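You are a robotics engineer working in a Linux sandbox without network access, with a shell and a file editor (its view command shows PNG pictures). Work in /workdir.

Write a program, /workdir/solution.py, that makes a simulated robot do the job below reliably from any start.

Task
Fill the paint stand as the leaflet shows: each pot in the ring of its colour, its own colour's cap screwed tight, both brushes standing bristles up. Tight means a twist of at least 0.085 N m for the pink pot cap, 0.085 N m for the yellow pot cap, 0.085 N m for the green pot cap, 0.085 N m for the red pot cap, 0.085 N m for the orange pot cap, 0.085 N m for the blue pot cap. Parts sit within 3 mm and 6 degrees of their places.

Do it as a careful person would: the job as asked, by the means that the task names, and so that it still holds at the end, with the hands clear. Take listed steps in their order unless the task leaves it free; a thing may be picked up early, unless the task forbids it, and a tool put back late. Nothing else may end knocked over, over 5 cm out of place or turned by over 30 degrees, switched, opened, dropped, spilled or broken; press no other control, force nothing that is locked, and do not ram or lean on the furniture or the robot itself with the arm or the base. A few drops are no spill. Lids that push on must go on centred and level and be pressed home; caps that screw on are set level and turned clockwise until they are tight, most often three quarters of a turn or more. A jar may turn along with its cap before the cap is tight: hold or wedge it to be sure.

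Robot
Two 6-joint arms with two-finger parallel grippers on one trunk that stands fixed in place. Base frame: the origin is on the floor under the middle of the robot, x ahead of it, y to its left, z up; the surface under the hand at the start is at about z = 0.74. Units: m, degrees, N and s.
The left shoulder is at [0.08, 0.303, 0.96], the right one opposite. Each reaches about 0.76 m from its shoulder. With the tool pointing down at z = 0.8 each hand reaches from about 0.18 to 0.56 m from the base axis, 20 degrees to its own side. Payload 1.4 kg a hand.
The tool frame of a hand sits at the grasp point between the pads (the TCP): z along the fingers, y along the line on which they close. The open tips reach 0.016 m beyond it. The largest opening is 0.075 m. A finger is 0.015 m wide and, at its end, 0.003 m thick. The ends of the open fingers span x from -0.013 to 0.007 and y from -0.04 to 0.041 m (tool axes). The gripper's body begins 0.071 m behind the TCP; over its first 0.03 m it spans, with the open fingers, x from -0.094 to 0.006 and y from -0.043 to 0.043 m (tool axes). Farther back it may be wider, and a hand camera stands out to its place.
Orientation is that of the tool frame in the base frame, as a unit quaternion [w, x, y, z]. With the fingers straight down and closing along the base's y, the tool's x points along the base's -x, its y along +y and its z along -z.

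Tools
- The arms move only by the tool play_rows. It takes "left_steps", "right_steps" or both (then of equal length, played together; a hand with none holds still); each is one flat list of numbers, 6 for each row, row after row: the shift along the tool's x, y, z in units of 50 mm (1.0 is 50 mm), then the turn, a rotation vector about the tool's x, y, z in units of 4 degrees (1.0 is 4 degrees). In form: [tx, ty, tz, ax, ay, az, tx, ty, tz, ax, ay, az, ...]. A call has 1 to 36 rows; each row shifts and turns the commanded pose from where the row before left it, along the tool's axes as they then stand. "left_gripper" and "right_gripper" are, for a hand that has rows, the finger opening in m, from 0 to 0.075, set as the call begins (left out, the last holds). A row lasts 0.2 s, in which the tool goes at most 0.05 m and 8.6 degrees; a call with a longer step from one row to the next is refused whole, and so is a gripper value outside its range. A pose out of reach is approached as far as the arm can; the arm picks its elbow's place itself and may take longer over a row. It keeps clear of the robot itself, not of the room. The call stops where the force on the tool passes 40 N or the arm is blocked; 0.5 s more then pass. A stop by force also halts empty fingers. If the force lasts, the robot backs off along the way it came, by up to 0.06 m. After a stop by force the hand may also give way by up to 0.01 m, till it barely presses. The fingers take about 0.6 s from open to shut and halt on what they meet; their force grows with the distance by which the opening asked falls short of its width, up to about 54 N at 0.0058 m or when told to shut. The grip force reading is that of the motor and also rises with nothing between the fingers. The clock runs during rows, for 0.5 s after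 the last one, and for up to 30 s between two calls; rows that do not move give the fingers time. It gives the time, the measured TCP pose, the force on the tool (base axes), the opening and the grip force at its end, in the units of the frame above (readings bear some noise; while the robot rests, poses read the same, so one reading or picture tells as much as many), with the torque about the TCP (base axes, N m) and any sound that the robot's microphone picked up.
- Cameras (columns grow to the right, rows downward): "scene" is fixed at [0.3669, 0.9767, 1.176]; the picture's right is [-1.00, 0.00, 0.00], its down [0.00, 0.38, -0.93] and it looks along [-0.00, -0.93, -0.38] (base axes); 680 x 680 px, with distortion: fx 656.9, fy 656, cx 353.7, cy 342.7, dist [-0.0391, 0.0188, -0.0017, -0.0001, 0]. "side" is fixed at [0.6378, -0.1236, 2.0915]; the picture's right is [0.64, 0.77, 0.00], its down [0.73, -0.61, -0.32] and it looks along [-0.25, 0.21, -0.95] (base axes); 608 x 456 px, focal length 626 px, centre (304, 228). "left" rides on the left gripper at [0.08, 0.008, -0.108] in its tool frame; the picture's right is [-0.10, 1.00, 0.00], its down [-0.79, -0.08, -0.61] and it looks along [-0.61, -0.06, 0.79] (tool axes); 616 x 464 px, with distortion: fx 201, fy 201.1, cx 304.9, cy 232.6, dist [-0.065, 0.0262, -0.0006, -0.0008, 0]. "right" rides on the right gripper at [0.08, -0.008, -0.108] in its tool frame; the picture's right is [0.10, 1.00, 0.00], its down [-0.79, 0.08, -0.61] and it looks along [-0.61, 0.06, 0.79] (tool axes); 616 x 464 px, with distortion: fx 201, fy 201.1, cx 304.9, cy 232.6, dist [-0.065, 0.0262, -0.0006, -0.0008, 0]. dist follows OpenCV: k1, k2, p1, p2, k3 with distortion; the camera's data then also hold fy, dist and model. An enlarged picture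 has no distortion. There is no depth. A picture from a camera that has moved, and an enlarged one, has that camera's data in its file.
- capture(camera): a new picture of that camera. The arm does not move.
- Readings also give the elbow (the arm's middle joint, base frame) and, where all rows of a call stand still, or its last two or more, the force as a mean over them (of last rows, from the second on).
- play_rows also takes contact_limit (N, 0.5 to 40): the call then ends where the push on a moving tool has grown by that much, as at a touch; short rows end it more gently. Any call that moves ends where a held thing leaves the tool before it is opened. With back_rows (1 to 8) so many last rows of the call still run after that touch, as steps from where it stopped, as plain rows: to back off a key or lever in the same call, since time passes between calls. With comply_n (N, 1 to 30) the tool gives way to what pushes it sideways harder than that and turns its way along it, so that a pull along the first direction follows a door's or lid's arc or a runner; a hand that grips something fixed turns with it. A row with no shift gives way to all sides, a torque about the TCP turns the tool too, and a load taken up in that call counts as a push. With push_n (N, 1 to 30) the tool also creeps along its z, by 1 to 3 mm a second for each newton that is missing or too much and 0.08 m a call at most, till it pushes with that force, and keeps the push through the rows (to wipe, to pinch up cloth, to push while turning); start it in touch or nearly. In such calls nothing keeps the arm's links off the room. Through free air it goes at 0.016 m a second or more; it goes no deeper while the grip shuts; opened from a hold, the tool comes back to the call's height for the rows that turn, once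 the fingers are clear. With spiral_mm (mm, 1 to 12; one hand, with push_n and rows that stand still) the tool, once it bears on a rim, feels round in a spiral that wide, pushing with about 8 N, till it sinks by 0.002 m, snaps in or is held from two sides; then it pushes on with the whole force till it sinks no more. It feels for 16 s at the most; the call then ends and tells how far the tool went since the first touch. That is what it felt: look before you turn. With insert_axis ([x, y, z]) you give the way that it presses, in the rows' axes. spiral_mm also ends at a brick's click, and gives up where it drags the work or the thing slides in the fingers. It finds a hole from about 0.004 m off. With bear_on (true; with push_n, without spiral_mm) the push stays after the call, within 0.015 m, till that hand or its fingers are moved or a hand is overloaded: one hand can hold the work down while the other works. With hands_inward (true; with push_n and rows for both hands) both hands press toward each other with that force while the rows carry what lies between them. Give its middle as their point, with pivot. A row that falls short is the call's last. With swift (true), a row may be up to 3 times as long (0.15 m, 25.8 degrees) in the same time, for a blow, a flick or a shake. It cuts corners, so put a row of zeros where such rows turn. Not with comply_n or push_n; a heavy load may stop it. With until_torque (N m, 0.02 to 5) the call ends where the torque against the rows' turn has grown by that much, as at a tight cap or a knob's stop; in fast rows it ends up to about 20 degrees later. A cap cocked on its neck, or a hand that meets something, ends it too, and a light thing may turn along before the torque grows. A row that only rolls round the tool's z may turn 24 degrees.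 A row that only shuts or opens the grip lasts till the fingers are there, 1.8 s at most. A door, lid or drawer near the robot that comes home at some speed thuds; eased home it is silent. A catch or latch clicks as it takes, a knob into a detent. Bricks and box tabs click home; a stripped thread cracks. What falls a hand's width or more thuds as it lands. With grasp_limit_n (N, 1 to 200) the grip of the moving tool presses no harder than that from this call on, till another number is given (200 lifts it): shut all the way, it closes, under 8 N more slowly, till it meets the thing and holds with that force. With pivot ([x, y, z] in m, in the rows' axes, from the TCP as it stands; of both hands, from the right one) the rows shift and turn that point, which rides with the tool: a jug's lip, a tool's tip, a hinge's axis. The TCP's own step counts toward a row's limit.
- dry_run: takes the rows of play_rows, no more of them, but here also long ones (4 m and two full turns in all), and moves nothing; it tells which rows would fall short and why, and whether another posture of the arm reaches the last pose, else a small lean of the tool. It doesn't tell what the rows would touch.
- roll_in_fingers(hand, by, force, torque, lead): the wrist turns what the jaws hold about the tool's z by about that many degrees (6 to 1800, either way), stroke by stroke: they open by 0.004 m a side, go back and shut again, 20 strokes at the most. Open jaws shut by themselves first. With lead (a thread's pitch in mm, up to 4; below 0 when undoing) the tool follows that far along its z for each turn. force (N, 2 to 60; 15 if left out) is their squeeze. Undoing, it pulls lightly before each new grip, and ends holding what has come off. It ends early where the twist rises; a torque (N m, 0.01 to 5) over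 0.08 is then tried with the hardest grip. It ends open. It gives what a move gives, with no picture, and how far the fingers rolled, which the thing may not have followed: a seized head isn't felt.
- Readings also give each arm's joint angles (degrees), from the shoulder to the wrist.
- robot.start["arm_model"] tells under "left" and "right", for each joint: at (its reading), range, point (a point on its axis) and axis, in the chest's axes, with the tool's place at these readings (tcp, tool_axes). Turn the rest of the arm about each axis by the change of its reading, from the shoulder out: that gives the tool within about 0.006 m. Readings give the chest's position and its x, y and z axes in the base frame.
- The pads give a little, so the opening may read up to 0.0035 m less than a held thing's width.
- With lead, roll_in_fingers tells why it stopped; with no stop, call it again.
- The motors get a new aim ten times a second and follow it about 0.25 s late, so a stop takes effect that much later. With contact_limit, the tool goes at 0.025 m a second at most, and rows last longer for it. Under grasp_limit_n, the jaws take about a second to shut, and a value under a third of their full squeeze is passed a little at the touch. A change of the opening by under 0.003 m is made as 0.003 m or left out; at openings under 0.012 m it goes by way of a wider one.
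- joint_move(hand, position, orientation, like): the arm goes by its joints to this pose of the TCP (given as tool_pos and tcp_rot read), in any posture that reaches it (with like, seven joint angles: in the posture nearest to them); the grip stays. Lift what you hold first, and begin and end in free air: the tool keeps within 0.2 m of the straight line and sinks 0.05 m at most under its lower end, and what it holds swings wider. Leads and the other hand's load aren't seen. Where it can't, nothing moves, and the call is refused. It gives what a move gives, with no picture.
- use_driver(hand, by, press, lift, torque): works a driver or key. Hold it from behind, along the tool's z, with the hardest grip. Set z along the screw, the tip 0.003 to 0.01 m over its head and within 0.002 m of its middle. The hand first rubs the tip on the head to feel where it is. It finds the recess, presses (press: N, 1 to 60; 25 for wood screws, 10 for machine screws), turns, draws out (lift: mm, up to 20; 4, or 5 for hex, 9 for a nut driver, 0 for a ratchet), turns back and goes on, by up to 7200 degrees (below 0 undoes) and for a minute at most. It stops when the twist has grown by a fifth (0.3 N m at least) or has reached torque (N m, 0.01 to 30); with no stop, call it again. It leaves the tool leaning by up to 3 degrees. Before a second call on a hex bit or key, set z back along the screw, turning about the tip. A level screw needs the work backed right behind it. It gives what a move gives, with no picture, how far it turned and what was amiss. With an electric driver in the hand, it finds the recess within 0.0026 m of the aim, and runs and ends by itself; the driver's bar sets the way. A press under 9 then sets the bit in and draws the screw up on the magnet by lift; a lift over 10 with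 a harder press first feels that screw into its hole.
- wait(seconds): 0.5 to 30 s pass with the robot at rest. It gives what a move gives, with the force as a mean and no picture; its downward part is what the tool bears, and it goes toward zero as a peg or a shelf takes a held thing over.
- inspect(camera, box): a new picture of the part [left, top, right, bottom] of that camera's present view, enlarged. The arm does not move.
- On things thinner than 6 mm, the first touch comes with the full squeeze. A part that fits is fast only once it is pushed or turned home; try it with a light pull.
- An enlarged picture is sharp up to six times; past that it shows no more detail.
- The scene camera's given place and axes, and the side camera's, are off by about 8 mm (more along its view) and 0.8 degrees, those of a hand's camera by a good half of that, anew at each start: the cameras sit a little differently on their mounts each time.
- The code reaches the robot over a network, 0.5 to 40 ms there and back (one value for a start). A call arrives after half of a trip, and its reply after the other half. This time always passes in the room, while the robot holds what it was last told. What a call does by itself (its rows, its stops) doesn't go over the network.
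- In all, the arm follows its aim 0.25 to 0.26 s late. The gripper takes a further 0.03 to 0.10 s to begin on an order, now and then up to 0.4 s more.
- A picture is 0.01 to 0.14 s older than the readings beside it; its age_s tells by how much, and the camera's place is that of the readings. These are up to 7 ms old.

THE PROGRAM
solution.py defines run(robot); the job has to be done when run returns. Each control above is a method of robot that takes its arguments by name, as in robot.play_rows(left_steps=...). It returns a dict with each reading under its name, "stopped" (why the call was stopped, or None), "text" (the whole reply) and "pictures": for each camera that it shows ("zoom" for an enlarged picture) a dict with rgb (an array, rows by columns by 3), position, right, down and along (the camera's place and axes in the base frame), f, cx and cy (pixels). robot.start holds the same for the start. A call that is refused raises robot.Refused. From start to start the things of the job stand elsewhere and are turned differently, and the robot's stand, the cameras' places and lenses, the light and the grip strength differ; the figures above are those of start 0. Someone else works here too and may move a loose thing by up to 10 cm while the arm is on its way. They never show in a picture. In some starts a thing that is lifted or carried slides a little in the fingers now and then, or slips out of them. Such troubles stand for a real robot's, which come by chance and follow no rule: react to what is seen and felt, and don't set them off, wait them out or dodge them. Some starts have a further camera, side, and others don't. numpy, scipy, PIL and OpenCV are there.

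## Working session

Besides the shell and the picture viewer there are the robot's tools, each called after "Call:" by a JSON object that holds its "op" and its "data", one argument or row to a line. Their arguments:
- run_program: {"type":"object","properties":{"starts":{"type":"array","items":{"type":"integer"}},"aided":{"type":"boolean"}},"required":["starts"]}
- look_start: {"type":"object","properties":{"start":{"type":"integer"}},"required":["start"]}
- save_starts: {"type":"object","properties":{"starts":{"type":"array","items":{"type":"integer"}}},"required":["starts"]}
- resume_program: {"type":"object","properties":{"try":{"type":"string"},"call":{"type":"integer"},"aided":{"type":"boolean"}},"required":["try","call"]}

Start 0 reads:
time: 0.0
left_tool_pos: [0.2991, 0.3427, 1.0201]
left_tcp_rot: [-0.001, 0.004, 1.0, 0.003]
left_contact_force: [-0.2, -0.1, -0.3]
left_torque: [0.03, 0.02, -0.03]
left_width: 0.0749
left_finger_force: 0.0
left_joint angles: [-8.3, 3.7, 0.0, 91.7, 84.7, 90.3, -8.8]
left_elbow: [0.097, 0.3048, 1.223]
right_tool_pos: [0.2709, -0.0249, 0.9704]
right_tcp_rot: [-0.001, -0.002, 1.0, 0.004]
right_contact_force: [0.1, 0.1, 0.5]
right_torque: [0.01, 0.01, -0.01]
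right_width: 0.0749
right_finger_force: 0.1
right_joint angles: [47.0, 22.7, 0.0, 79.5, 77.6, 89.6, 46.8]
right_elbow: [0.1433, -0.2111, 1.2041]
chest position: [-0.0001, -0.0001, 0.9601]
chest axes: [[1.0, 0.0004, 0.0], [-0.0004, 1.0, 0.0], [0.0, 0.0, 1.0]]
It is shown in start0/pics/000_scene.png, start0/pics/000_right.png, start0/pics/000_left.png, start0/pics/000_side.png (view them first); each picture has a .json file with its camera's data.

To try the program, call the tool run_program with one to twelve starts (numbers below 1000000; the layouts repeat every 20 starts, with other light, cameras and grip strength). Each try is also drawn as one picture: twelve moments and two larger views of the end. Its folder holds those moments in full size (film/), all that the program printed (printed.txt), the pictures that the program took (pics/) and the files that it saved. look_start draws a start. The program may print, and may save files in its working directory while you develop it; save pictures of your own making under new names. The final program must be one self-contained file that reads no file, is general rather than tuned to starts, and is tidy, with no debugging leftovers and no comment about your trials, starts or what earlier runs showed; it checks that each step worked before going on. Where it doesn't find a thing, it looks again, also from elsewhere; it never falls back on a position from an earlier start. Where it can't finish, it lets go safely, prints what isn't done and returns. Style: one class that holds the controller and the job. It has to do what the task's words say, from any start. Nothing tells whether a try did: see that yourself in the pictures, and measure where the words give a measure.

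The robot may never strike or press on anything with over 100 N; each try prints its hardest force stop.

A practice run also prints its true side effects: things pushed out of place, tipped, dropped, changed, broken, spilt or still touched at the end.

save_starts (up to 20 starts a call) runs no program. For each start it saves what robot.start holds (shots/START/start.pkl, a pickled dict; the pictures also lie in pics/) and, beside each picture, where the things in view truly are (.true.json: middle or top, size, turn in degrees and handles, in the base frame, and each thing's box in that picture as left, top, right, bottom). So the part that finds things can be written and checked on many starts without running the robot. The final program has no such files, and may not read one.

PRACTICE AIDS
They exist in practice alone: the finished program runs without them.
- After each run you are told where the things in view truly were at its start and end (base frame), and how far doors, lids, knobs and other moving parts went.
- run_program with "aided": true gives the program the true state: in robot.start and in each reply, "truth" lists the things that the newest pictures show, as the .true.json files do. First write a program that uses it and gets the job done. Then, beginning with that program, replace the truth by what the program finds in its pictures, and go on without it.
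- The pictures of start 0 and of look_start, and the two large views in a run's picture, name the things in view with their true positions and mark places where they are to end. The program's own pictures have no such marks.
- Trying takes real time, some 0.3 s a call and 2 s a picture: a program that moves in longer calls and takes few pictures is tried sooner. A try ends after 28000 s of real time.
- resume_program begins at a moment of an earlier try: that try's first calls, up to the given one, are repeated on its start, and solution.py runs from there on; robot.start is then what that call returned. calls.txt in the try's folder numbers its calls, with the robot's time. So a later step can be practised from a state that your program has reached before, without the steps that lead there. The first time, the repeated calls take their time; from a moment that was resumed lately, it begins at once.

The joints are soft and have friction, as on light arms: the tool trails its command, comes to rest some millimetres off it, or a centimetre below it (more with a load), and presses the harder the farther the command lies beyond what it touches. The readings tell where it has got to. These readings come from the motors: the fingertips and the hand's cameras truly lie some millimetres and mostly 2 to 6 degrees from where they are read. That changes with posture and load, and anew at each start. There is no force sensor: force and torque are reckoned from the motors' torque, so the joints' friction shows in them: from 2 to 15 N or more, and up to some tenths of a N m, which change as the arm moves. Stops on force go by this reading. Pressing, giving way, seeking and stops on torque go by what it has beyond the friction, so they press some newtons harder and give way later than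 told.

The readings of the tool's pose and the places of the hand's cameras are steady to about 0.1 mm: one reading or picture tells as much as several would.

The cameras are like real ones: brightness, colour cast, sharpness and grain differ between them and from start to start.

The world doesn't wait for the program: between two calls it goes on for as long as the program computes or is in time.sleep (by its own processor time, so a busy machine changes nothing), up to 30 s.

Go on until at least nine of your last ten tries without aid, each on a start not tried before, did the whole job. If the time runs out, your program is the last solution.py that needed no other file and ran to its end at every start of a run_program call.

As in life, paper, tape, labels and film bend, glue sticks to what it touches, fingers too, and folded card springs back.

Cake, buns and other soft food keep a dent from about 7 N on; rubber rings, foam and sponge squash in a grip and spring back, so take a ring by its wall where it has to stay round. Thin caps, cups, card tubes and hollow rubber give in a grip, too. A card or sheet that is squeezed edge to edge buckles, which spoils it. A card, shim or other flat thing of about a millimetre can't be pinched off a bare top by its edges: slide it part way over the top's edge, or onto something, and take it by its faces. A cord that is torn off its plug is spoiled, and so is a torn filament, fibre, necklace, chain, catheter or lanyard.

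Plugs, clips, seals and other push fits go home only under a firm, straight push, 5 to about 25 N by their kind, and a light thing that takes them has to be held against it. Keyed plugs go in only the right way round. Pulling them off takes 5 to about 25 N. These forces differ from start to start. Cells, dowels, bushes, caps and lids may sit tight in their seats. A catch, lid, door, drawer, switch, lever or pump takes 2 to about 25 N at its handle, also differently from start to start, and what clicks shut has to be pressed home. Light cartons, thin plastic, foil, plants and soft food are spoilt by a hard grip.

```bash
cd /workdir; ls -laR . | head -50; for f in start0/pics/*.json; do echo $f; cat $f; echo; done; nproc; free -g; python3 -V
```

```text
.:
total 16
drwxr-xr-x  4 agent agent 4096 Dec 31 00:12 .
drwxr-xr-x 22 root  root  4096 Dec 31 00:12 ..
drwxr-xr-x  2 agent agent 4096 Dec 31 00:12 pics
drwxr-xr-x  3 agent agent 4096 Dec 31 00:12 start0

./pics:
total 8
drwxr-xr-x 2 agent agent 4096 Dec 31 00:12 .
drwxr-xr-x 4 agent agent 4096 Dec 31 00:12 ..

./start0:
total 12
drwxr-xr-x 3 agent agent 4096 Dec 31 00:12 .
drwxr-xr-x 4 agent agent 4096 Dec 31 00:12 ..
drwxr-xr-x 2 agent agent 4096 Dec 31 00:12 pics

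./start0/pics:
total 1776
drwxr-xr-x 2 agent agent   4096 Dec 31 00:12 .
drwxr-xr-x 3 agent agent   4096 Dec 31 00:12 ..
-rw-r--r-- 1 agent agent    275 Jan  1  1970 000_left.json
-rw-r--r-- 1 agent agent 342150 Jan  1  1970 000_left.png
-rw-r--r-- 1 agent agent    278 Jan  1  1970 000_right.json
-rw-r--r-- 1 agent agent 357634 Jan  1  1970 000_right.png
-rw-r--r-- 1 agent agent    272 Jan  1  1970 000_scene.json
-rw-r--r-- 1 agent agent 618633 Jan  1  1970 000_scene.png
-rw-r--r-- 1 agent agent    198 Jan  1  1970 000_side.json
-rw-r--r-- 1 agent agent 464947 Jan  1  1970 000_side.png
start0/pics/000_left.json
{"position": [0.2189, 0.3503, 1.128], "right": [0.1061, 0.9944, 0.0058], "down": [0.7871, -0.0876, 0.6105], "along": [0.6076, -0.0602, -0.792], "f": 201.0, "cx": 304.9, "cy": 232.6, "fy": 201.1, "dist": [-0.065, 0.0262, -0.0006, -0.0008, 0], "model": "radial", "age_s": 0.05}
start0/pics/000_right.json
{"position": [0.1913, -0.0336, 1.0788], "right": [-0.1012, 0.9948, 0.0089], "down": [0.7872, 0.0746, 0.6121], "along": [0.6083, 0.0689, -0.7907], "f": 201.0, "cx": 304.9, "cy": 232.6, "fy": 201.1, "dist": [-0.065, 0.0262, -0.0006, -0.0008, 0], "model": "radial", "age_s": 0.027}
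start0/pics/000_scene.json
{"position": [0.3669, 0.9767, 1.176], "right": [-1.0, 0.0023, 0.0], "down": [0.0009, 0.3775, -0.926], "along": [-0.0021, -0.926, -0.3775], "f": 656.9, "cx": 353.7, "cy": 342.7, "fy": 656.0, "dist": [-0.0391, 0.0188, -0.0017, -0.0001, 0], "model": "radial", "age_s": 0.065}
start0/pics/000_side.json
{"position": [0.6378, -0.1236, 2.0915], "right": [0.6401, 0.7683, 0.0], "down": [0.7276, -0.6061, -0.3214], "along": [-0.2469, 0.2057, -0.9469], "f": 626.4, "cx": 304.0, "cy": 228.0, "age_s": 0.115}
2
               total        used        free      shared  buff/cache   available
Mem:               3           0           3           0           0           3
Swap:              0           0           0
Python 3.13.15
```

View /workdir/start0/pics/000_scene.png

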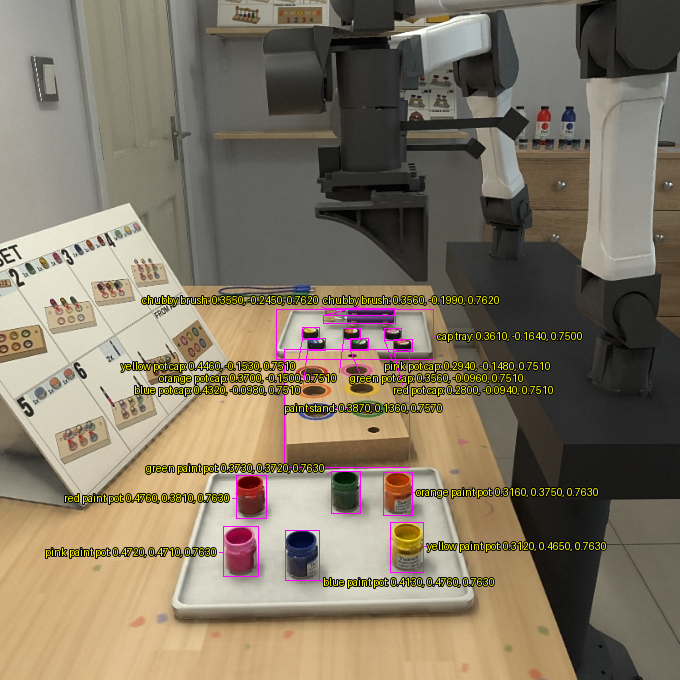

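View /workdir/start0/pics/000_right.png

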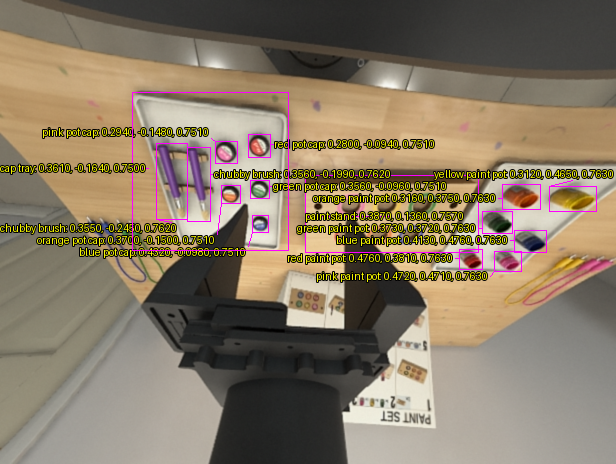

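View /workdir/start0/pics/000_left.png

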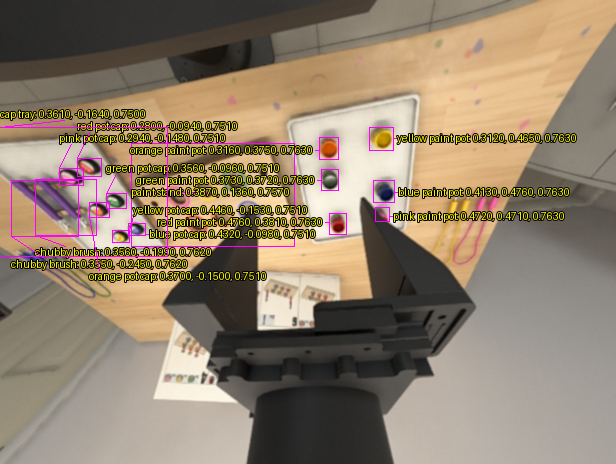

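View /workdir/start0/pics/000_side.png

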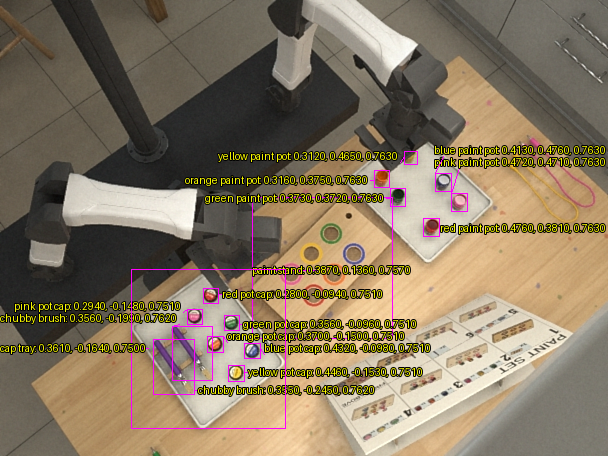

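Call:
{"op": "save_starts", "data": {
  "starts": [0,1,2,3,4,5,6,7,8,9,10,11,12,13,14,15,16,17,18,19]
}}

```text
shots/0: start.pkl, pics/000_scene.true.json, pics/000_right.true.json, pics/000_left.true.json, pics/000_side.true.json
shots/1: start.pkl, pics/000_scene.true.json, pics/000_right.true.json, pics/000_left.true.json, pics/000_side.true.json
shots/2: start.pkl, pics/000_scene.true.json, pics/000_right.true.json, pics/000_left.true.json, pics/000_side.true.json
shots/3: start.pkl, pics/000_scene.true.json, pics/000_right.true.json, pics/000_left.true.json, pics/000_side.true.json
shots/4: start.pkl, pics/000_scene.true.json, pics/000_right.true.json, pics/000_left.true.json, pics/000_side.true.json
shots/5: start.pkl, pics/000_scene.true.json, pics/000_right.true.json, pics/000_left.true.json, pics/000_side.true.json
shots/6: start.pkl, pics/000_scene.true.json, pics/000_right.true.json, pics/000_left.true.json, pics/000_side.true.json
shots/7: start.pkl, pics/000_scene.true.json, pics/000_right.true.json, pics/000_left.true.json, pics/000_side.true.json
shots/8: start.pkl, pics/000_scene.true.json, pics/000_right.true.json, pics/000_left.true.json, pics/000_side.true.json
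shots/9: start.pkl, pics/000_scene.true.json, pics/000_right.true.json, pics/000_left.true.json, pics/000_side.true.json
shots/10: start.pkl, pics/000_scene.true.json, pics/000_right.true.json, pics/000_left.true.json, pics/000_side.true.json
shots/11: start.pkl, pics/000_scene.true.json, pics/000_right.true.json, pics/000_left.true.json, pics/000_side.true.json
shots/12: start.pkl, pics/000_scene.true.json, pics/000_right.true.json, pics/000_left.true.json, pics/000_side.true.json
shots/13: start.pkl, pics/000_scene.true.json, pics/000_right.true.json, pics/000_left.true.json, pics/000_side.true.json
shots/14: start.pkl, pics/000_scene.true.json, pics/000_right.true.json, pics/000_left.true.json, pics/000_side.true.json
shots/15: start.pkl, pics/000_scene.true.json, pics/000_right.true.json, pics/000_left.true.json, pics/000_side.true.json
shots/16: start.pkl, pics/000_scene.true.json, pics/000_right.true.json, pics/000_left.true.json, pics/000_side.true.json
shots/17: start.pkl, pics/000_scene.true.json, pics/000_right.true.json, pics/000_left.true.json, pics/000_side.true.json
shots/18: start.pkl, pics/000_scene.true.json, pics/000_right.true.json, pics/000_left.true.json, pics/000_side.true.json
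shots/19: start.pkl, pics/000_scene.true.json, pics/000_right.true.json, pics/000_left.true.json, pics/000_side.true.json
```

```bash
cd /workdir; ls shots/0 shots/0/pics; cat shots/0/pics/000_side.true.json; echo; python3 -c "
import pickle,numpy as np
d=pickle.load(open('shots/0/start.pkl','rb'))
for k,v in d.items():
    if k=='pictures':
        for c,p in v.items(): print(c,{a:(b.shape if a=='rgb' else b) for a,b in p.items()})
    else: print(k,':',v)
"; pip list 2>/dev/null
```

```text
shots/0:
pics
start.pkl

shots/0/pics:
000_left.json
000_left.png
000_left.true.json
000_right.json
000_right.png
000_right.true.json
000_scene.json
000_scene.png
000_scene.true.json
000_side.json
000_side.png
000_side.true.json
{"time_s": 0.0, "things": [{"name": "paint stand", "centre": [0.387, 0.136, 0.757], "size": [0.29, 0.15, 0.034], "yaw": 97.0, "tilt": 0, "foot_top_z": [0.74, 0.774], "box": [252, 197, 392, 338]}, {"name": "pink paint pot", "centre": [0.472, 0.471, 0.763], "size": [0.032, 0.032, 0.036], "yaw": -38.0, "tilt": 0, "foot_top_z": [0.745, 0.781], "box": [451, 193, 467, 211]}, {"name": "yellow paint pot", "centre": [0.312, 0.465, 0.763], "size": [0.032, 0.032, 0.036], "yaw": -138.0, "tilt": 0, "foot_top_z": [0.745, 0.781], "box": [404, 151, 417, 164]}, {"name": "green paint pot", "centre": [0.373, 0.372, 0.763], "size": [0.032, 0.032, 0.036], "yaw": 10.0, "tilt": 0, "foot_top_z": [0.745, 0.781], "box": [390, 188, 405, 206]}, {"name": "red paint pot", "centre": [0.476, 0.381, 0.763], "size": [0.032, 0.032, 0.036], "yaw": -13.0, "tilt": 0, "foot_top_z": [0.745, 0.781], "box": [423, 218, 439, 236]}, {"name": "orange paint pot", "centre": [0.316, 0.375, 0.763], "size": [0.032, 0.032, 0.036], "yaw": -113.0, "tilt": 0, "foot_top_z": [0.745, 0.781], "box": [374, 170, 389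, 187]}, {"name": "blue paint pot", "centre": [0.413, 0.476, 0.763], "size": [0.032, 0.032, 0.036], "yaw": -74.0, "tilt": 0, "foot_top_z": [0.745, 0.781], "box": [435, 173, 451, 191]}, {"name": "chubby brush", "centre": [0.356, -0.199, 0.762], "size": [0.014, 0.014, 0.136], "yaw": -92.0, "tilt": 90, "foot_top_z": [0.754, 0.77], "box": [172, 326, 212, 380]}, {"name": "chubby brush", "centre": [0.355, -0.245, 0.762], "size": [0.014, 0.014, 0.136], "yaw": -92.0, "tilt": 90, "foot_top_z": [0.754, 0.77], "box": [153, 339, 194, 394]}, {"name": "pink pot cap", "centre": [0.294, -0.148, 0.751], "size": [0.032, 0.032, 0.012], "yaw": -132.0, "tilt": 0, "foot_top_z": [0.745, 0.757], "box": [187, 309, 202, 324]}, {"name": "yellow pot cap", "centre": [0.446, -0.153, 0.751], "size": [0.032, 0.032, 0.012], "yaw": -52.0, "tilt": 0, "foot_top_z": [0.745, 0.757], "box": [228, 365, 244, 381]}, {"name": "green pot cap", "centre": [0.356, -0.096, 0.751], "size": [0.032, 0.032, 0.012], "yaw": -112.0, "tilt": 0, "foot_top_z": [0.745, 0.757], "box": [224, 315, 239, 330]}, {"name": "red pot cap", "centre": [0.28, -0.094, 0.751], "size": [0.032, 0.032, 0.012], "yaw": -152.0, "tilt": 0, "foot_top_z": [0.745, 0.757], "box": [203, 288, 218, 303]}, {"name": "orange pot cap", "centre": [0.37, -0.15, 0.751], "size": [0.032, 0.032, 0.012], "yaw": -92.0, "tilt": 0, "foot_top_z": [0.745, 0.757], "box": [207, 336, 223, 352]}, {"name": "blue pot cap", "centre": [0.432, -0.098, 0.751], "size": [0.032, 0.032, 0.012], "yaw": -72.0, "tilt": 0, "foot_top_z": [0.745, 0.757], "box": [244, 343, 260, 358]}, {"name": "cap tray", "centre": [0.361, -0.164, 0.75], "size": [0.22, 0.27, 0.02], "yaw": -92.0, "tilt": 0, "foot_top_z": [0.74, 0.76], "box": [131, 269, 285, 428]}]}
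stopped : None
text : time: 0.0
left_tool_pos: [0.2991, 0.3427, 1.0201]
left_tcp_rot: [-0.001, 0.004, 1.0, 0.003]
left_contact_force: [-0.2, -0.1, -0.3]
left_torque: [0.03, 0.02, -0.03]
left_width: 0.0749
left_finger_force: 0.0
left_joint angles: [-8.3, 3.7, 0.0, 91.7, 84.7, 90.3, -8.8]
left_elbow: [0.097, 0.3048, 1.223]
right_tool_pos: [0.2709, -0.0249, 0.9704]
right_tcp_rot: [-0.001, -0.002, 1.0, 0.004]
right_contact_force: [0.1, 0.1, 0.5]
right_torque: [0.01, 0.01, -0.01]
right_width: 0.0749
right_finger_force: 0.1
right_joint angles: [47.0, 22.7, 0.0, 79.5, 77.6, 89.6, 46.8]
right_elbow: [0.1433, -0.2111, 1.2041]
chest position: [-0.0001, -0.0001, 0.9601]
chest axes: [[1.0, 0.0004, 0.0], [-0.0004, 1.0, 0.0], [0.0, 0.0, 1.0]]
time : 0.0
left_tool_pos : [0.2991, 0.3427, 1.0201]
left_tcp_rot : [-0.001, 0.004, 1.0, 0.003]
left_contact_force : [-0.2, -0.1, -0.3]
left_torque : [0.03, 0.02, -0.03]
left_width : 0.0749
left_finger_force : 0.0
left_joint angles : [-8.3, 3.7, 0.0, 91.7, 84.7, 90.3, -8.8]
left_elbow : [0.097, 0.3048, 1.223]
right_tool_pos : [0.2709, -0.0249, 0.9704]
right_tcp_rot : [-0.001, -0.002, 1.0, 0.004]
right_contact_force : [0.1, 0.1, 0.5]
right_torque : [0.01, 0.01, -0.01]
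right_width : 0.0749
right_finger_force : 0.1
right_joint angles : [47.0, 22.7, 0.0, 79.5, 77.6, 89.6, 46.8]
right_elbow : [0.1433, -0.2111, 1.2041]
chest position : [-0.0001, -0.0001, 0.9601]
chest axes : [[1.0, 0.0004, 0.0], [-0.0004, 1.0, 0.0], [0.0, 0.0, 1.0]]
scene {'position': array([0.3669, 0.9767, 1.176 ]), 'right': array([-1.    ,  0.0023,  0.    ]), 'down': array([ 9.000e-04,  3.775e-01, -9.260e-01]), 'along': array([-0.0021, -0.926 , -0.3775]), 'f': 656.9, 'cx': 353.7, 'cy': 342.7, 'fy': 656.0, 'dist': array([-0.0391,  0.0188, -0.0017, -0.0001,  0.    ]), 'model': 'radial', 'age_s': 0.065, 'rgb': (680, 680, 3)}
right {'position': array([ 0.1913, -0.0336,  1.0788]), 'right': array([-0.1012,  0.9948,  0.0089]), 'down': array([0.7872, 0.0746, 0.6121]), 'along': array([ 0.6083,  0.0689, -0.7907]), 'f': 201.0, 'cx': 304.9, 'cy': 232.6, 'fy': 201.1, 'dist': array([-0.065 ,  0.0262, -0.0006, -0.0008,  0.    ]), 'model': 'radial', 'age_s': 0.027, 'rgb': (464, 616, 3)}
left {'position': array([0.2189, 0.3503, 1.128 ]), 'right': array([0.1061, 0.9944, 0.0058]), 'down': array([ 0.7871, -0.0876,  0.6105]), 'along': array([ 0.6076, -0.0602, -0.792 ]), 'f': 201.0, 'cx': 304.9, 'cy': 232.6, 'fy': 201.1, 'dist': array([-0.065 ,  0.0262, -0.0006, -0.0008,  0.    ]), 'model': 'radial', 'age_s': 0.05, 'rgb': (464, 616, 3)}
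side {'position': array([ 0.6378, -0.1236,  2.0915]), 'right': array([0.6401, 0.7683, 0.    ]), 'down': array([ 0.7276, -0.6061, -0.3214]), 'along': array([-0.2469,  0.2057, -0.9469]), 'f': 626.4, 'cx': 304.0, 'cy': 228.0, 'age_s': 0.115, 'rgb': (456, 608, 3)}
arm_model : {'left': {'at': [-8.27, 3.71, 0.0, 91.68, 84.68, 90.31, -8.78], 'range': [[-148.0, 173.0], [-88.0, 118.0], [0.0, 0.0], [2.0, 175.0], [-88.0, 88.0], [2.0, 178.0], [-118.0, 118.0]], 'point': [[0.06, 0.3, -0.0409], [0.0798, 0.3029, 0.0], [0.0798, 0.3029, 0.0], [0.0967, 0.3053, 0.2634], [0.3436, 0.3412, 0.3002], [0.3826, 0.3469, 0.2261], [0.3435, 0.3414, 0.1909]], 'axis': [[0.0, 0.0, -1.0], [-0.1439, 0.9896, 0.0], [0.0, 0.0, 0.0], [-0.1439, 0.9896, 0.0], [-0.1439, 0.9896, 0.0], [0.9896, 0.1439, -0.0012], [0.002, -0.0052, 1.0]], 'slides': [False, False, False, False, False, False, False], 'tcp': [0.2992, 0.3425, 0.06], 'tool_axes': [[-1.0, 0.0087, 0.002], [0.0088, 0.9999, 0.0052], [-0.002, 0.0052, -1.0]]}, 'right': {'at': [47.03, 22.71, 0.0, 79.46, 77.55, 89.64, 46.82], 'range': [[-148.0, 173.0], [-88.0, 118.0], [0.0, 0.0], [2.0, 175.0], [-88.0, 88.0], [2.0, 178.0], [-118.0, 118.0]], 'point': [[0.06, -0.3, -0.0409], [0.0736, -0.2853, 0.0], [0.0736, -0.2853, 0.0], [0.1431, -0.2108, 0.2435], [0.315, -0.0263, 0.2506], [0.3422, 0.0029, 0.1768], [0.3152, -0.0258, 0.1413]], 'axis': [[0.0, 0.0, 1.0], [-0.7317, 0.6817, 0.0], [0.0, 0.0, 0.0], [-0.7317, 0.6817, 0.0], [-0.7317, 0.6817, 0.0], [-0.6816, -0.7317, -0.005], [-0.0011, 0.0079, -1.0]], 'slides': [False, False, False, False, False, False, False], 'tcp': [0.271, -0.0249, 0.0103], 'tool_axes': [[-1.0, -0.0037, 0.0011], [-0.0037, 1.0, 0.0079], [-0.0011, 0.0079, -1.0]]}}
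```

```bash
cd /workdir; python3 -c "
import cv2, scipy, numpy, PIL; print(cv2.__version__, scipy.__version__, numpy.__version__, PIL.__version__)
try:
    import matplotlib; print('mpl')
except Exception as e: print(e)
try:
    import torch; print('torch')
except Exception as e: print(e)
try:
    import sklearn; print('sk')
except Exception as e: print(e)
"; which gcc g++ cc
mkdir -p tools v; cat > tools/mont.py <<'E'
import sys,cv2,numpy as np
def mont(ims,cols,out=None,w=None):
    ims=[cv2.imread(i) if isinstance(i,str) else i for i in ims]
    if w: ims=[cv2.resize(i,(w,int(i.shape[0]*w/i.shape[1])),interpolation=cv2.INTER_AREA if w<i.shape[1] else cv2.INTER_CUBIC) for i in ims]
    H=max(i.shape[0] for i in ims);W=max(i.shape[1] for i in ims)
    rows=(len(ims)+cols-1)//cols
    M=np.zeros((rows*H,cols*W,3),np.uint8)
    for k,i in enumerate(ims):
        r,c=divmod(k,cols);M[r*H:r*H+i.shape[0],c*W:c*W+i.shape[1]]=i
    if out: cv2.imwrite(out,M)
    return M
if __name__=='__main__':
    mont(sys.argv[4:],int(sys.argv[2]),sys.argv[1],int(sys.argv[3]) or None)
E
python3 tools/mont.py v/side_a.png 3 0 shots/{0,1,2,3,4,5}/pics/000_side.png
python3 tools/mont.py v/scene_a.png 3 600 shots/{0,1,2,3,4,5}/pics/000_scene.png
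python3 - <<'E'
import json,pickle,glob
for s in range(20):
    T={}
    for f in glob.glob(f'shots/{s}/pics/*.true.json'):
        for t in json.load(open(f))['things']:
            T[(t['name'],tuple(t['centre']))]=t
    d=pickle.load(open(f'shots/{s}/start.pkl','rb'))
    print('==',s,list(d['pictures']),d['left_tool_pos'],d['right_tool_pos'],d['chest position'],d['pictures']['scene']['position'])
    for k in sorted(T):
        t=T[k]
        if 'stand' in t['name'] or 'tray' in t['name'] or 'brush' in t['name']: print('   ',t['name'],t['centre'],t['size'],t['yaw'],t['tilt'],t['foot_top_z'])
    print('   ',[(t['name'].split()[0][:3],t['centre'][:2]) for t in T.values() if 'paint pot' in t['name']],set(tuple(t['size']) for t in T.values() if 'paint pot' in t['name']))
    print('   ',[(t['name'].split()[0][:3],t['centre'][:2]) for t in T.values() if 'pot cap' in t['name']],set(tuple(t['size']) for t in T.values() if 'pot cap' in t['name']))
E
```

```text
4.12.0 1.16.1 2.3.5 12.3.0
No module named 'matplotlib'
No module named 'torch'
No module named 'sklearn'
== 0 ['scene', 'right', 'left', 'side'] [0.2991, 0.3427, 1.0201] [0.2709, -0.0249, 0.9704] [-0.0001, -0.0001, 0.9601] [0.3669 0.9767 1.176 ]
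    cap tray [0.361, -0.164, 0.75] [0.22, 0.27, 0.02] -92.0 0 [0.74, 0.76]
    chubby brush [0.355, -0.245, 0.762] [0.014, 0.014, 0.136] -92.0 90 [0.754, 0.77]
    chubby brush [0.356, -0.199, 0.762] [0.014, 0.014, 0.136] -92.0 90 [0.754, 0.77]
    paint stand [0.387, 0.136, 0.757] [0.29, 0.15, 0.034] 97.0 0 [0.74, 0.774]
    [('pin', [0.472, 0.471]), ('yel', [0.312, 0.465]), ('gre', [0.373, 0.372]), ('red', [0.476, 0.381]), ('ora', [0.316, 0.375]), ('blu', [0.413, 0.476])] {(0.032, 0.032, 0.036)}
    [('pin', [0.294, -0.148]), ('yel', [0.446, -0.153]), ('gre', [0.356, -0.096]), ('red', [0.28, -0.094]), ('ora', [0.37, -0.15]), ('blu', [0.432, -0.098])] {(0.032, 0.032, 0.012)}
== 1 ['scene', 'right', 'left', 'side'] [0.2477, 0.4848, 0.9683] [0.2756, -0.4444, 0.9665] [-0.0001, -0.0, 0.9602] [-0.1104  0.7557  1.0739]
    cap tray [0.535, -0.265, 0.75] [0.22, 0.27, 0.02] -90.0 0 [0.74, 0.76]
    chubby brush [0.531, -0.346, 0.762] [0.014, 0.014, 0.136] -90.0 90 [0.754, 0.77]
    chubby brush [0.531, -0.3, 0.762] [0.014, 0.014, 0.136] -90.0 90 [0.754, 0.77]
    paint stand [0.54, 0.043, 0.757] [0.29, 0.15, 0.034] -169.0 0 [0.74, 0.774]
    [('pin', [0.61, 0.348]), ('yel', [0.45, 0.353]), ('gre', [0.522, 0.297]), ('red', [0.607, 0.258]), ('ora', [0.448, 0.263]), ('blu', [0.53, 0.35])] {(0.032, 0.032, 0.036)}
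    [('pin', [0.467, -0.251]), ('yel', [0.619, -0.251]), ('gre', [0.527, -0.197]), ('red', [0.451, -0.197]), ('ora', [0.543, -0.251]), ('blu', [0.603, -0.197])] {(0.032, 0.032, 0.012)}
== 2 ['scene', 'right', 'left', 'side'] [0.2659, 0.4624, 1.0191] [0.259, -0.4636, 1.0234] [-0.0001, 0.0001, 0.9601] [0.1186 1.2433 1.1555]
    chubby brush [0.531, -0.396, 0.762] [0.014, 0.014, 0.136] -90.0 90 [0.754, 0.77]
    chubby brush [0.531, -0.35, 0.762] [0.014, 0.014, 0.136] -90.0 90 [0.754, 0.77]
    paint stand [0.534, -0.04, 0.757] [0.29, 0.15, 0.034] 13.0 0 [0.74, 0.774]
    pot tray [0.521, 0.289, 0.747] [0.22, 0.27, 0.015] -86.0 0 [0.74, 0.755]
    [('pin', [0.597, 0.34]), ('yel', [0.438, 0.328]), ('gre', [0.509, 0.258]), ('red', [0.604, 0.25]), ('ora', [0.444, 0.238]), ('blu', [0.495, 0.331])] {(0.032, 0.032, 0.036)}
    [('pin', [0.467, -0.301]), ('yel', [0.619, -0.301]), ('gre', [0.527, -0.247]), ('red', [0.451, -0.247]), ('ora', [0.543, -0.301]), ('blu', [0.603, -0.247])] {(0.032, 0.032, 0.012)}
== 3 ['scene', 'right', 'left', 'side'] [0.3004, 0.1409, 0.9701] [0.267, -0.0592, 0.9698] [-0.0, 0.0001, 0.96] [ 0.1966 -0.8333  1.1551]
    chubby brush [0.362, -0.35, 0.762] [0.014, 0.014, 0.136] -101.0 90 [0.754, 0.77]
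    chubby brush [0.371, -0.305, 0.762] [0.014, 0.014, 0.136] -101.0 90 [0.754, 0.77]
    paint stand [0.381, 0.043, 0.757] [0.29, 0.15, 0.034] 27.0 0 [0.74, 0.774]
    pot tray [0.397, 0.323, 0.747] [0.22, 0.27, 0.015] -84.0 0 [0.74, 0.755]
    [('pin', [0.471, 0.377]), ('yel', [0.312, 0.359]), ('gre', [0.402, 0.279]), ('red', [0.481, 0.287]), ('ora', [0.322, 0.27]), ('blu', [0.395, 0.343])] {(0.032, 0.032, 0.036)}
    [('pin', [0.318, -0.245]), ('yel', [0.467, -0.274]), ('gre', [0.387, -0.203]), ('red', [0.312, -0.189]), ('ora', [0.392, -0.259]), ('blu', [0.461, -0.218])] {(0.032, 0.032, 0.012)}
== 4 ['scene', 'right', 'left', 'side'] [0.2287, 0.5016, 0.9691] [0.2906, -0.4219, 0.967] [0.0, 0.0001, 0.96] [-0.5201  0.7312  1.4208]
    chubby brush [0.481, -0.296, 0.762] [0.014, 0.014, 0.136] -90.0 90 [0.754, 0.77]
    chubby brush [0.481, -0.25, 0.762] [0.014, 0.014, 0.136] -90.0 90 [0.754, 0.77]
    paint stand [0.489, 0.073, 0.757] [0.29, 0.15, 0.034] 127.0 0 [0.74, 0.774]
    pot tray [0.485, 0.375, 0.747] [0.22, 0.27, 0.015] -90.0 0 [0.74, 0.755]
    [('pin', [0.565, 0.42]), ('yel', [0.405, 0.42]), ('gre', [0.508, 0.323]), ('red', [0.565, 0.33]), ('ora', [0.405, 0.33]), ('blu', [0.485, 0.42])] {(0.032, 0.032, 0.036)}
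    [('pin', [0.417, -0.201]), ('yel', [0.569, -0.201]), ('gre', [0.477, -0.147]), ('red', [0.401, -0.147]), ('ora', [0.493, -0.201]), ('blu', [0.553, -0.147])] {(0.032, 0.032, 0.012)}
== 5 ['scene', 'right', 'left', 'side'] [0.2787, 0.4402, 0.9678] [0.2439, -0.4854, 1.0159] [0.0001, 0.0, 0.9601] [ 0.3189 -0.9013  1.3002]
    chubby brush [0.51, -0.396, 0.762] [0.014, 0.014, 0.136] -88.0 90 [0.754, 0.77]
    chubby brush [0.511, -0.442, 0.762] [0.014, 0.014, 0.136] -88.0 90 [0.754, 0.77]
    paint stand [0.571, -0.091, 0.757] [0.29, 0.15, 0.034] 160.0 0 [0.74, 0.774]
    pot tray [0.521, 0.232, 0.747] [0.22, 0.27, 0.015] -72.0 0 [0.74, 0.755]
    [('pin', [0.583, 0.3]), ('yel', [0.431, 0.25]), ('gre', [0.553, 0.209]), ('red', [0.611, 0.215]), ('ora', [0.459, 0.165]), ('blu', [0.507, 0.275])] {(0.032, 0.032, 0.036)}
    [('pin', [0.444, -0.349]), ('yel', [0.596, -0.344]), ('gre', [0.502, -0.293]), ('red', [0.426, -0.296]), ('ora', [0.52, -0.347]), ('blu', [0.578, -0.291])] {(0.032, 0.032, 0.012)}
== 6 ['scene', 'right', 'left', 'side'] [0.3106, 0.2437, 0.9694] [0.2959, -0.4081, 0.9678] [-0.0001, 0.0, 0.96] [0.2232 0.9358 1.0794]
    chubby brush [0.411, -0.296, 0.762] [0.014, 0.014, 0.136] -92.0 90 [0.754, 0.77]
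    chubby brush [0.413, -0.25, 0.762] [0.014, 0.014, 0.136] -92.0 90 [0.754, 0.77]
    paint stand [0.47, 0.099, 0.757] [0.29, 0.15, 0.034] 12.0 0 [0.74, 0.774]
    pot tray [0.411, 0.382, 0.747] [0.22, 0.27, 0.015] -83.0 0 [0.74, 0.755]
    [('pin', [0.485, 0.436]), ('yel', [0.326, 0.418]), ('gre', [0.416, 0.338]), ('red', [0.496, 0.347]), ('ora', [0.337, 0.328]), ('blu', [0.406, 0.427])] {(0.032, 0.032, 0.036)}
    [('pin', [0.35, -0.199]), ('yel', [0.502, -0.204]), ('gre', [0.412, -0.147]), ('red', [0.336, -0.145]), ('ora', [0.426, -0.201]), ('blu', [0.488, -0.149])] {(0.032, 0.032, 0.012)}
== 7 ['scene', 'right', 'left', 'side'] [0.3089, 0.1221, 0.9701] [0.2603, -0.4678, 0.9676] [0.0001, -0.0, 0.96] [ 0.3684 -0.8891  1.2173]
    chubby brush [0.438, -0.353, 0.762] [0.014, 0.014, 0.136] -88.0 90 [0.754, 0.77]
    chubby brush [0.44, -0.399, 0.762] [0.014, 0.014, 0.136] -88.0 90 [0.754, 0.77]
    paint stand [0.451, -0.024, 0.757] [0.29, 0.15, 0.034] -21.0 0 [0.74, 0.774]
    pot tray [0.436, 0.293, 0.747] [0.22, 0.27, 0.015] -86.0 0 [0.74, 0.755]
    [('pin', [0.512, 0.344]), ('yel', [0.352, 0.331]), ('gre', [0.454, 0.236]), ('red', [0.519, 0.254]), ('ora', [0.359, 0.242]), ('blu', [0.45, 0.323])] {(0.032, 0.032, 0.036)}
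    [('pin', [0.373, -0.306]), ('yel', [0.525, -0.301]), ('gre', [0.431, -0.25]), ('red', [0.355, -0.253]), ('ora', [0.449, -0.304]), ('blu', [0.507, -0.248])] {(0.032, 0.032, 0.012)}
== 8 ['scene', 'right', 'left', 'side'] [0.3238, 0.2273, 0.9691] [0.2716, -0.0113, 0.9705] [-0.0, -0.0001, 0.9599] [0.3386 0.9493 1.0834]
    chubby brush [0.321, -0.248, 0.762] [0.014, 0.014, 0.136] -86.0 90 [0.754, 0.77]
    chubby brush [0.324, -0.294, 0.762] [0.014, 0.014, 0.136] -86.0 90 [0.754, 0.77]
    paint stand [0.363, 0.077, 0.757] [0.29, 0.15, 0.034] 167.0 0 [0.74, 0.774]
    pot tray [0.312, 0.361, 0.747] [0.22, 0.27, 0.015] -100.0 0 [0.74, 0.755]
    [('pin', [0.399, 0.391]), ('yel', [0.241, 0.42]), ('gre', [0.304, 0.317]), ('red', [0.383, 0.303]), ('ora', [0.225, 0.332]), ('blu', [0.3, 0.391])] {(0.032, 0.032, 0.036)}
    [('pin', [0.254, -0.203]), ('yel', [0.406, -0.193]), ('gre', [0.311, -0.145]), ('red', [0.235, -0.15]), ('ora', [0.33, -0.198]), ('blu', [0.387, -0.141])] {(0.032, 0.032, 0.012)}
== 9 ['scene', 'right', 'left', 'side'] [0.2515, 0.4798, 0.9689] [0.2731, -0.4474, 0.9676] [0.0, -0.0002, 0.9601] [0.4407 0.9503 1.2146]
    cap tray [0.532, -0.26, 0.75] [0.22, 0.27, 0.02] -88.0 0 [0.74, 0.76]
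    chubby brush [0.53, -0.295, 0.762] [0.014, 0.014, 0.136] -88.0 90 [0.754, 0.77]
    chubby brush [0.532, -0.341, 0.762] [0.014, 0.014, 0.136] -88.0 90 [0.754, 0.77]
    paint stand [0.575, 0.037, 0.757] [0.29, 0.15, 0.034] -24.0 0 [0.74, 0.774]
    [('pin', [0.606, 0.385]), ('yel', [0.448, 0.362]), ('gre', [0.533, 0.274]), ('red', [0.619, 0.295]), ('ora', [0.46, 0.273]), ('blu', [0.526, 0.338])] {(0.032, 0.032, 0.036)}
    [('pin', [0.464, -0.249]), ('yel', [0.616, -0.242]), ('gre', [0.521, -0.192]), ('red', [0.445, -0.196]), ('ora', [0.54, -0.246]), ('blu', [0.597, -0.189])] {(0.032, 0.032, 0.012)}
== 10 ['scene', 'right', 'left', 'side'] [0.2774, 0.4385, 0.9688] [0.2442, -0.4835, 0.9674] [0.0001, -0.0, 0.96] [ 0.2449 -0.9265  1.0709]
    cap tray [0.517, -0.372, 0.75] [0.22, 0.27, 0.02] -90.0 0 [0.74, 0.76]
    chubby brush [0.512, -0.453, 0.762] [0.014, 0.014, 0.136] -90.0 90 [0.754, 0.77]
    chubby brush [0.513, -0.407, 0.762] [0.014, 0.014, 0.136] -90.0 90 [0.754, 0.77]
    paint stand [0.579, -0.087, 0.757] [0.29, 0.15, 0.034] 20.0 0 [0.74, 0.774]
    [('pin', [0.639, 0.259]), ('yel', [0.482, 0.292]), ('gre', [0.519, 0.223]), ('red', [0.62, 0.171]), ('ora', [0.463, 0.204]), ('blu', [0.56, 0.275])] {(0.032, 0.032, 0.036)}
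    [('pin', [0.449, -0.357]), ('yel', [0.601, -0.359]), ('gre', [0.509, -0.304]), ('red', [0.433, -0.303]), ('ora', [0.525, -0.358]), ('blu', [0.585, -0.304])] {(0.032, 0.032, 0.012)}
== 11 ['scene', 'right', 'left', 'side'] [0.3067, 0.1297, 0.9703] [0.3191, -0.0887, 0.9696] [0.0001, 0.0, 0.96] [ 0.3163 -0.7964  1.1909]
    cap tray [0.486, -0.269, 0.75] [0.22, 0.27, 0.02] -85.0 0 [0.74, 0.76]
    chubby brush [0.485, -0.304, 0.762] [0.014, 0.014, 0.136] -85.0 90 [0.754, 0.77]
    chubby brush [0.489, -0.35, 0.762] [0.014, 0.014, 0.136] -85.0 90 [0.754, 0.77]
    paint stand [0.48, 0.017, 0.757] [0.29, 0.15, 0.034] 161.0 0 [0.74, 0.774]
    [('pin', [0.553, 0.371]), ('yel', [0.394, 0.359]), ('gre', [0.48, 0.275]), ('red', [0.56, 0.281]), ('ora', [0.401, 0.269]), ('blu', [0.473, 0.365])] {(0.032, 0.032, 0.036)}
    [('pin', [0.417, -0.262]), ('yel', [0.568, -0.247]), ('gre', [0.471, -0.202]), ('red', [0.396, -0.209]), ('ora', [0.492, -0.254]), ('blu', [0.547, -0.195])] {(0.032, 0.032, 0.012)}
== 12 ['scene', 'right', 'left', 'side'] [0.2867, 0.1698, 1.0265] [0.2684, -0.0563, 0.9904] [0.0, -0.0001, 0.96] [0.1655 1.2342 1.1757]
    cap tray [0.381, -0.26, 0.75] [0.22, 0.27, 0.02] -97.0 0 [0.74, 0.76]
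    chubby brush [0.367, -0.34, 0.762] [0.014, 0.014, 0.136] -97.0 90 [0.754, 0.77]
    chubby brush [0.373, -0.294, 0.762] [0.014, 0.014, 0.136] -97.0 90 [0.754, 0.77]
    paint stand [0.388, 0.067, 0.757] [0.29, 0.15, 0.034] 17.0 0 [0.74, 0.774]
    [('pin', [0.452, 0.407]), ('yel', [0.292, 0.395]), ('gre', [0.392, 0.307]), ('red', [0.459, 0.317]), ('ora', [0.299, 0.305]), ('blu', [0.358, 0.374])] {(0.032, 0.032, 0.036)}
    [('pin', [0.315, -0.237]), ('yel', [0.466, -0.256]), ('gre', [0.382, -0.191]), ('red', [0.306, -0.182]), ('ora', [0.391, -0.247]), ('blu', [0.457, -0.201])] {(0.032, 0.032, 0.012)}
== 13 ['scene', 'right', 'left', 'side'] [0.2609, 0.4617, 1.0251] [0.262, -0.4608, 1.0114] [0.0001, 0.0001, 0.96] [-0.141   1.1204  1.2077]
    cap tray [0.47, -0.318, 0.75] [0.22, 0.27, 0.02] -93.0 0 [0.74, 0.76]
    chubby brush [0.461, -0.398, 0.762] [0.014, 0.014, 0.136] -93.0 90 [0.754, 0.77]
    chubby brush [0.464, -0.352, 0.762] [0.014, 0.014, 0.136] -93.0 90 [0.754, 0.77]
    paint stand [0.571, -0.016, 0.757] [0.29, 0.15, 0.034] -78.0 0 [0.74, 0.774]
    [('pin', [0.579, 0.327]), ('yel', [0.419, 0.331]), ('gre', [0.486, 0.261]), ('red', [0.577, 0.237]), ('ora', [0.417, 0.241]), ('blu', [0.499, 0.329])] {(0.032, 0.032, 0.036)}
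    [('pin', [0.403, -0.3]), ('yel', [0.555, -0.308]), ('gre', [0.466, -0.249]), ('red', [0.39, -0.245]), ('ora', [0.479, -0.304]), ('blu', [0.542, -0.254])] {(0.032, 0.032, 0.012)}
== 14 ['scene', 'right', 'left', 'side'] [0.3033, 0.1367, 0.9703] [0.2548, -0.0935, 1.0095] [-0.0, -0.0, 0.96] [ 0.2459 -0.8715  1.1199]
    chubby brush [0.362, -0.356, 0.762] [0.014, 0.014, 0.136] -86.0 90 [0.754, 0.77]
    chubby brush [0.365, -0.402, 0.762] [0.014, 0.014, 0.136] -86.0 90 [0.754, 0.77]
    paint stand [0.482, -0.02, 0.757] [0.29, 0.15, 0.034] 97.0 0 [0.74, 0.774]
    pot tray [0.371, 0.292, 0.747] [0.22, 0.27, 0.015] -75.0 0 [0.74, 0.755]
    [('pin', [0.437, 0.357]), ('yel', [0.282, 0.314]), ('gre', [0.383, 0.249]), ('red', [0.46, 0.27]), ('ora', [0.306, 0.228]), ('blu', [0.386, 0.308])] {(0.032, 0.032, 0.036)}
    [('pin', [0.294, -0.312]), ('yel', [0.446, -0.301]), ('gre', [0.35, -0.254]), ('red', [0.275, -0.259]), ('ora', [0.37, -0.307]), ('blu', [0.426, -0.249])] {(0.032, 0.032, 0.012)}
== 15 ['scene', 'right', 'left', 'side'] [0.3011, 0.2564, 1.0159] [0.2934, -0.4121, 0.9651] [0.0001, -0.0002, 0.9601] [0.3128 0.9463 1.2219]
    cap tray [0.43, -0.22, 0.75] [0.22, 0.27, 0.02] -92.0 0 [0.74, 0.76]
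    chubby brush [0.424, -0.301, 0.762] [0.014, 0.014, 0.136] -92.0 90 [0.754, 0.77]
    chubby brush [0.425, -0.255, 0.762] [0.014, 0.014, 0.136] -92.0 90 [0.754, 0.77]
    paint stand [0.486, 0.083, 0.757] [0.29, 0.15, 0.034] -78.0 0 [0.74, 0.774]
    [('pin', [0.515, 0.42]), ('yel', [0.355, 0.42]), ('gre', [0.427, 0.364]), ('red', [0.515, 0.33]), ('ora', [0.355, 0.33]), ('blu', [0.435, 0.42])] {(0.032, 0.032, 0.036)}
    [('pin', [0.363, -0.204]), ('yel', [0.515, -0.209]), ('gre', [0.425, -0.152]), ('red', [0.349, -0.149]), ('ora', [0.439, -0.206]), ('blu', [0.5, -0.154])] {(0.032, 0.032, 0.012)}
== 16 ['scene', 'right', 'left', 'side'] [0.3098, 0.1258, 0.9948] [0.3017, -0.1431, 0.9703] [0.0, 0.0001, 0.9601] [ 0.144  -1.1941  1.3174]
    cap tray [0.329, -0.315, 0.75] [0.22, 0.27, 0.02] -86.0 0 [0.74, 0.76]
    chubby brush [0.327, -0.351, 0.762] [0.014, 0.014, 0.136] -86.0 90 [0.754, 0.77]
    chubby brush [0.331, -0.396, 0.762] [0.014, 0.014, 0.136] -86.0 90 [0.754, 0.77]
    paint stand [0.328, -0.01, 0.757] [0.29, 0.15, 0.034] -149.0 0 [0.74, 0.774]
    [('pin', [0.415, 0.306]), ('yel', [0.256, 0.325]), ('gre', [0.344, 0.256]), ('red', [0.405, 0.217]), ('ora', [0.246, 0.236]), ('blu', [0.336, 0.316])] {(0.032, 0.032, 0.036)}
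    [('pin', [0.26, -0.306]), ('yel', [0.411, -0.295]), ('gre', [0.316, -0.248]), ('red', [0.24, -0.254]), ('ora', [0.336, -0.301]), ('blu', [0.391, -0.242])] {(0.032, 0.032, 0.012)}
== 17 ['scene', 'right', 'left', 'side'] [0.2089, 0.5165, 0.9684] [0.2989, -0.3981, 0.9674] [0.0003, 0.0, 0.9602] [0.1743 0.9653 1.0632]
    chubby brush [0.483, -0.248, 0.762] [0.014, 0.014, 0.136] -93.0 90 [0.754, 0.77]
    chubby brush [0.485, -0.202, 0.762] [0.014, 0.014, 0.136] -93.0 90 [0.754, 0.77]
    paint stand [0.532, 0.113, 0.757] [0.29, 0.15, 0.034] -92.0 0 [0.74, 0.774]
    [('pin', [0.576, 0.479]), ('yel', [0.418, 0.453]), ('gre', [0.508, 0.413]), ('red', [0.591, 0.39]), ('ora', [0.433, 0.364]), ('blu', [0.497, 0.466])] {(0.032, 0.032, 0.036)}
    [('pin', [0.423, -0.15]), ('yel', [0.575, -0.157]), ('gre', [0.485, -0.099]), ('red', [0.41, -0.096]), ('ora', [0.499, -0.154]), ('blu', [0.561, -0.102])] {(0.032, 0.032, 0.012)}
== 18 ['scene', 'right', 'left', 'side'] [0.2802, 0.4383, 1.0199] [0.2436, -0.4867, 0.9678] [-0.0001, 0.0002, 0.96] [0.1345 0.8395 1.12  ]
    cap tray [0.477, -0.369, 0.75] [0.22, 0.27, 0.02] -91.0 0 [0.74, 0.76]
    chubby brush [0.472, -0.45, 0.762] [0.014, 0.014, 0.136] -91.0 90 [0.754, 0.77]
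    chubby brush [0.472, -0.404, 0.762] [0.014, 0.014, 0.136] -91.0 90 [0.754, 0.77]
    paint stand [0.509, -0.078, 0.757] [0.29, 0.15, 0.034] -99.0 0 [0.74, 0.774]
    [('pin', [0.561, 0.293]), ('yel', [0.405, 0.258]), ('gre', [0.514, 0.205]), ('red', [0.581, 0.205]), ('ora', [0.425, 0.17]), ('blu', [0.472, 0.278])] {(0.032, 0.032, 0.036)}
    [('pin', [0.409, -0.354]), ('yel', [0.561, -0.356]), ('gre', [0.47, -0.301]), ('red', [0.394, -0.3]), ('ora', [0.485, -0.355]), ('blu', [0.546, -0.302])] {(0.032, 0.032, 0.012)}
== 19 ['scene', 'right', 'left', 'side'] [0.2903, 0.3489, 0.9696] [0.3109, -0.3728, 0.9671] [0.0001, -0.0, 0.9601] [-0.1667  1.6089  1.2239]
    chubby brush [0.432, -0.243, 0.762] [0.014, 0.014, 0.136] -92.0 90 [0.754, 0.77]
    chubby brush [0.433, -0.197, 0.762] [0.014, 0.014, 0.136] -92.0 90 [0.754, 0.77]
    paint stand [0.432, 0.183, 0.757] [0.29, 0.15, 0.034] -16.0 0 [0.74, 0.774]
    pot tray [0.435, 0.425, 0.747] [0.22, 0.27, 0.015] -90.0 0 [0.74, 0.755]
    [('pin', [0.515, 0.47]), ('yel', [0.355, 0.47]), ('gre', [0.419, 0.485]), ('red', [0.515, 0.38]), ('ora', [0.355, 0.38]), ('blu', [0.453, 0.431])] {(0.032, 0.032, 0.036)}
    [('pin', [0.37, -0.147]), ('yel', [0.522, -0.151]), ('gre', [0.432, -0.094]), ('red', [0.356, -0.092]), ('ora', [0.446, -0.149]), ('blu', [0.508, -0.096])] {(0.032, 0.032, 0.012)}which: no gcc in (/usr/local/sbin:/usr/local/bin:/usr/sbin:/usr/bin:/sbin:/bin)
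which: no g++ in (/usr/local/sbin:/usr/local/bin:/usr/sbin:/usr/bin:/sbin:/bin)
which: no cc in (/usr/local/sbin:/usr/local/bin:/usr/sbin:/usr/bin:/sbin:/bin)
```

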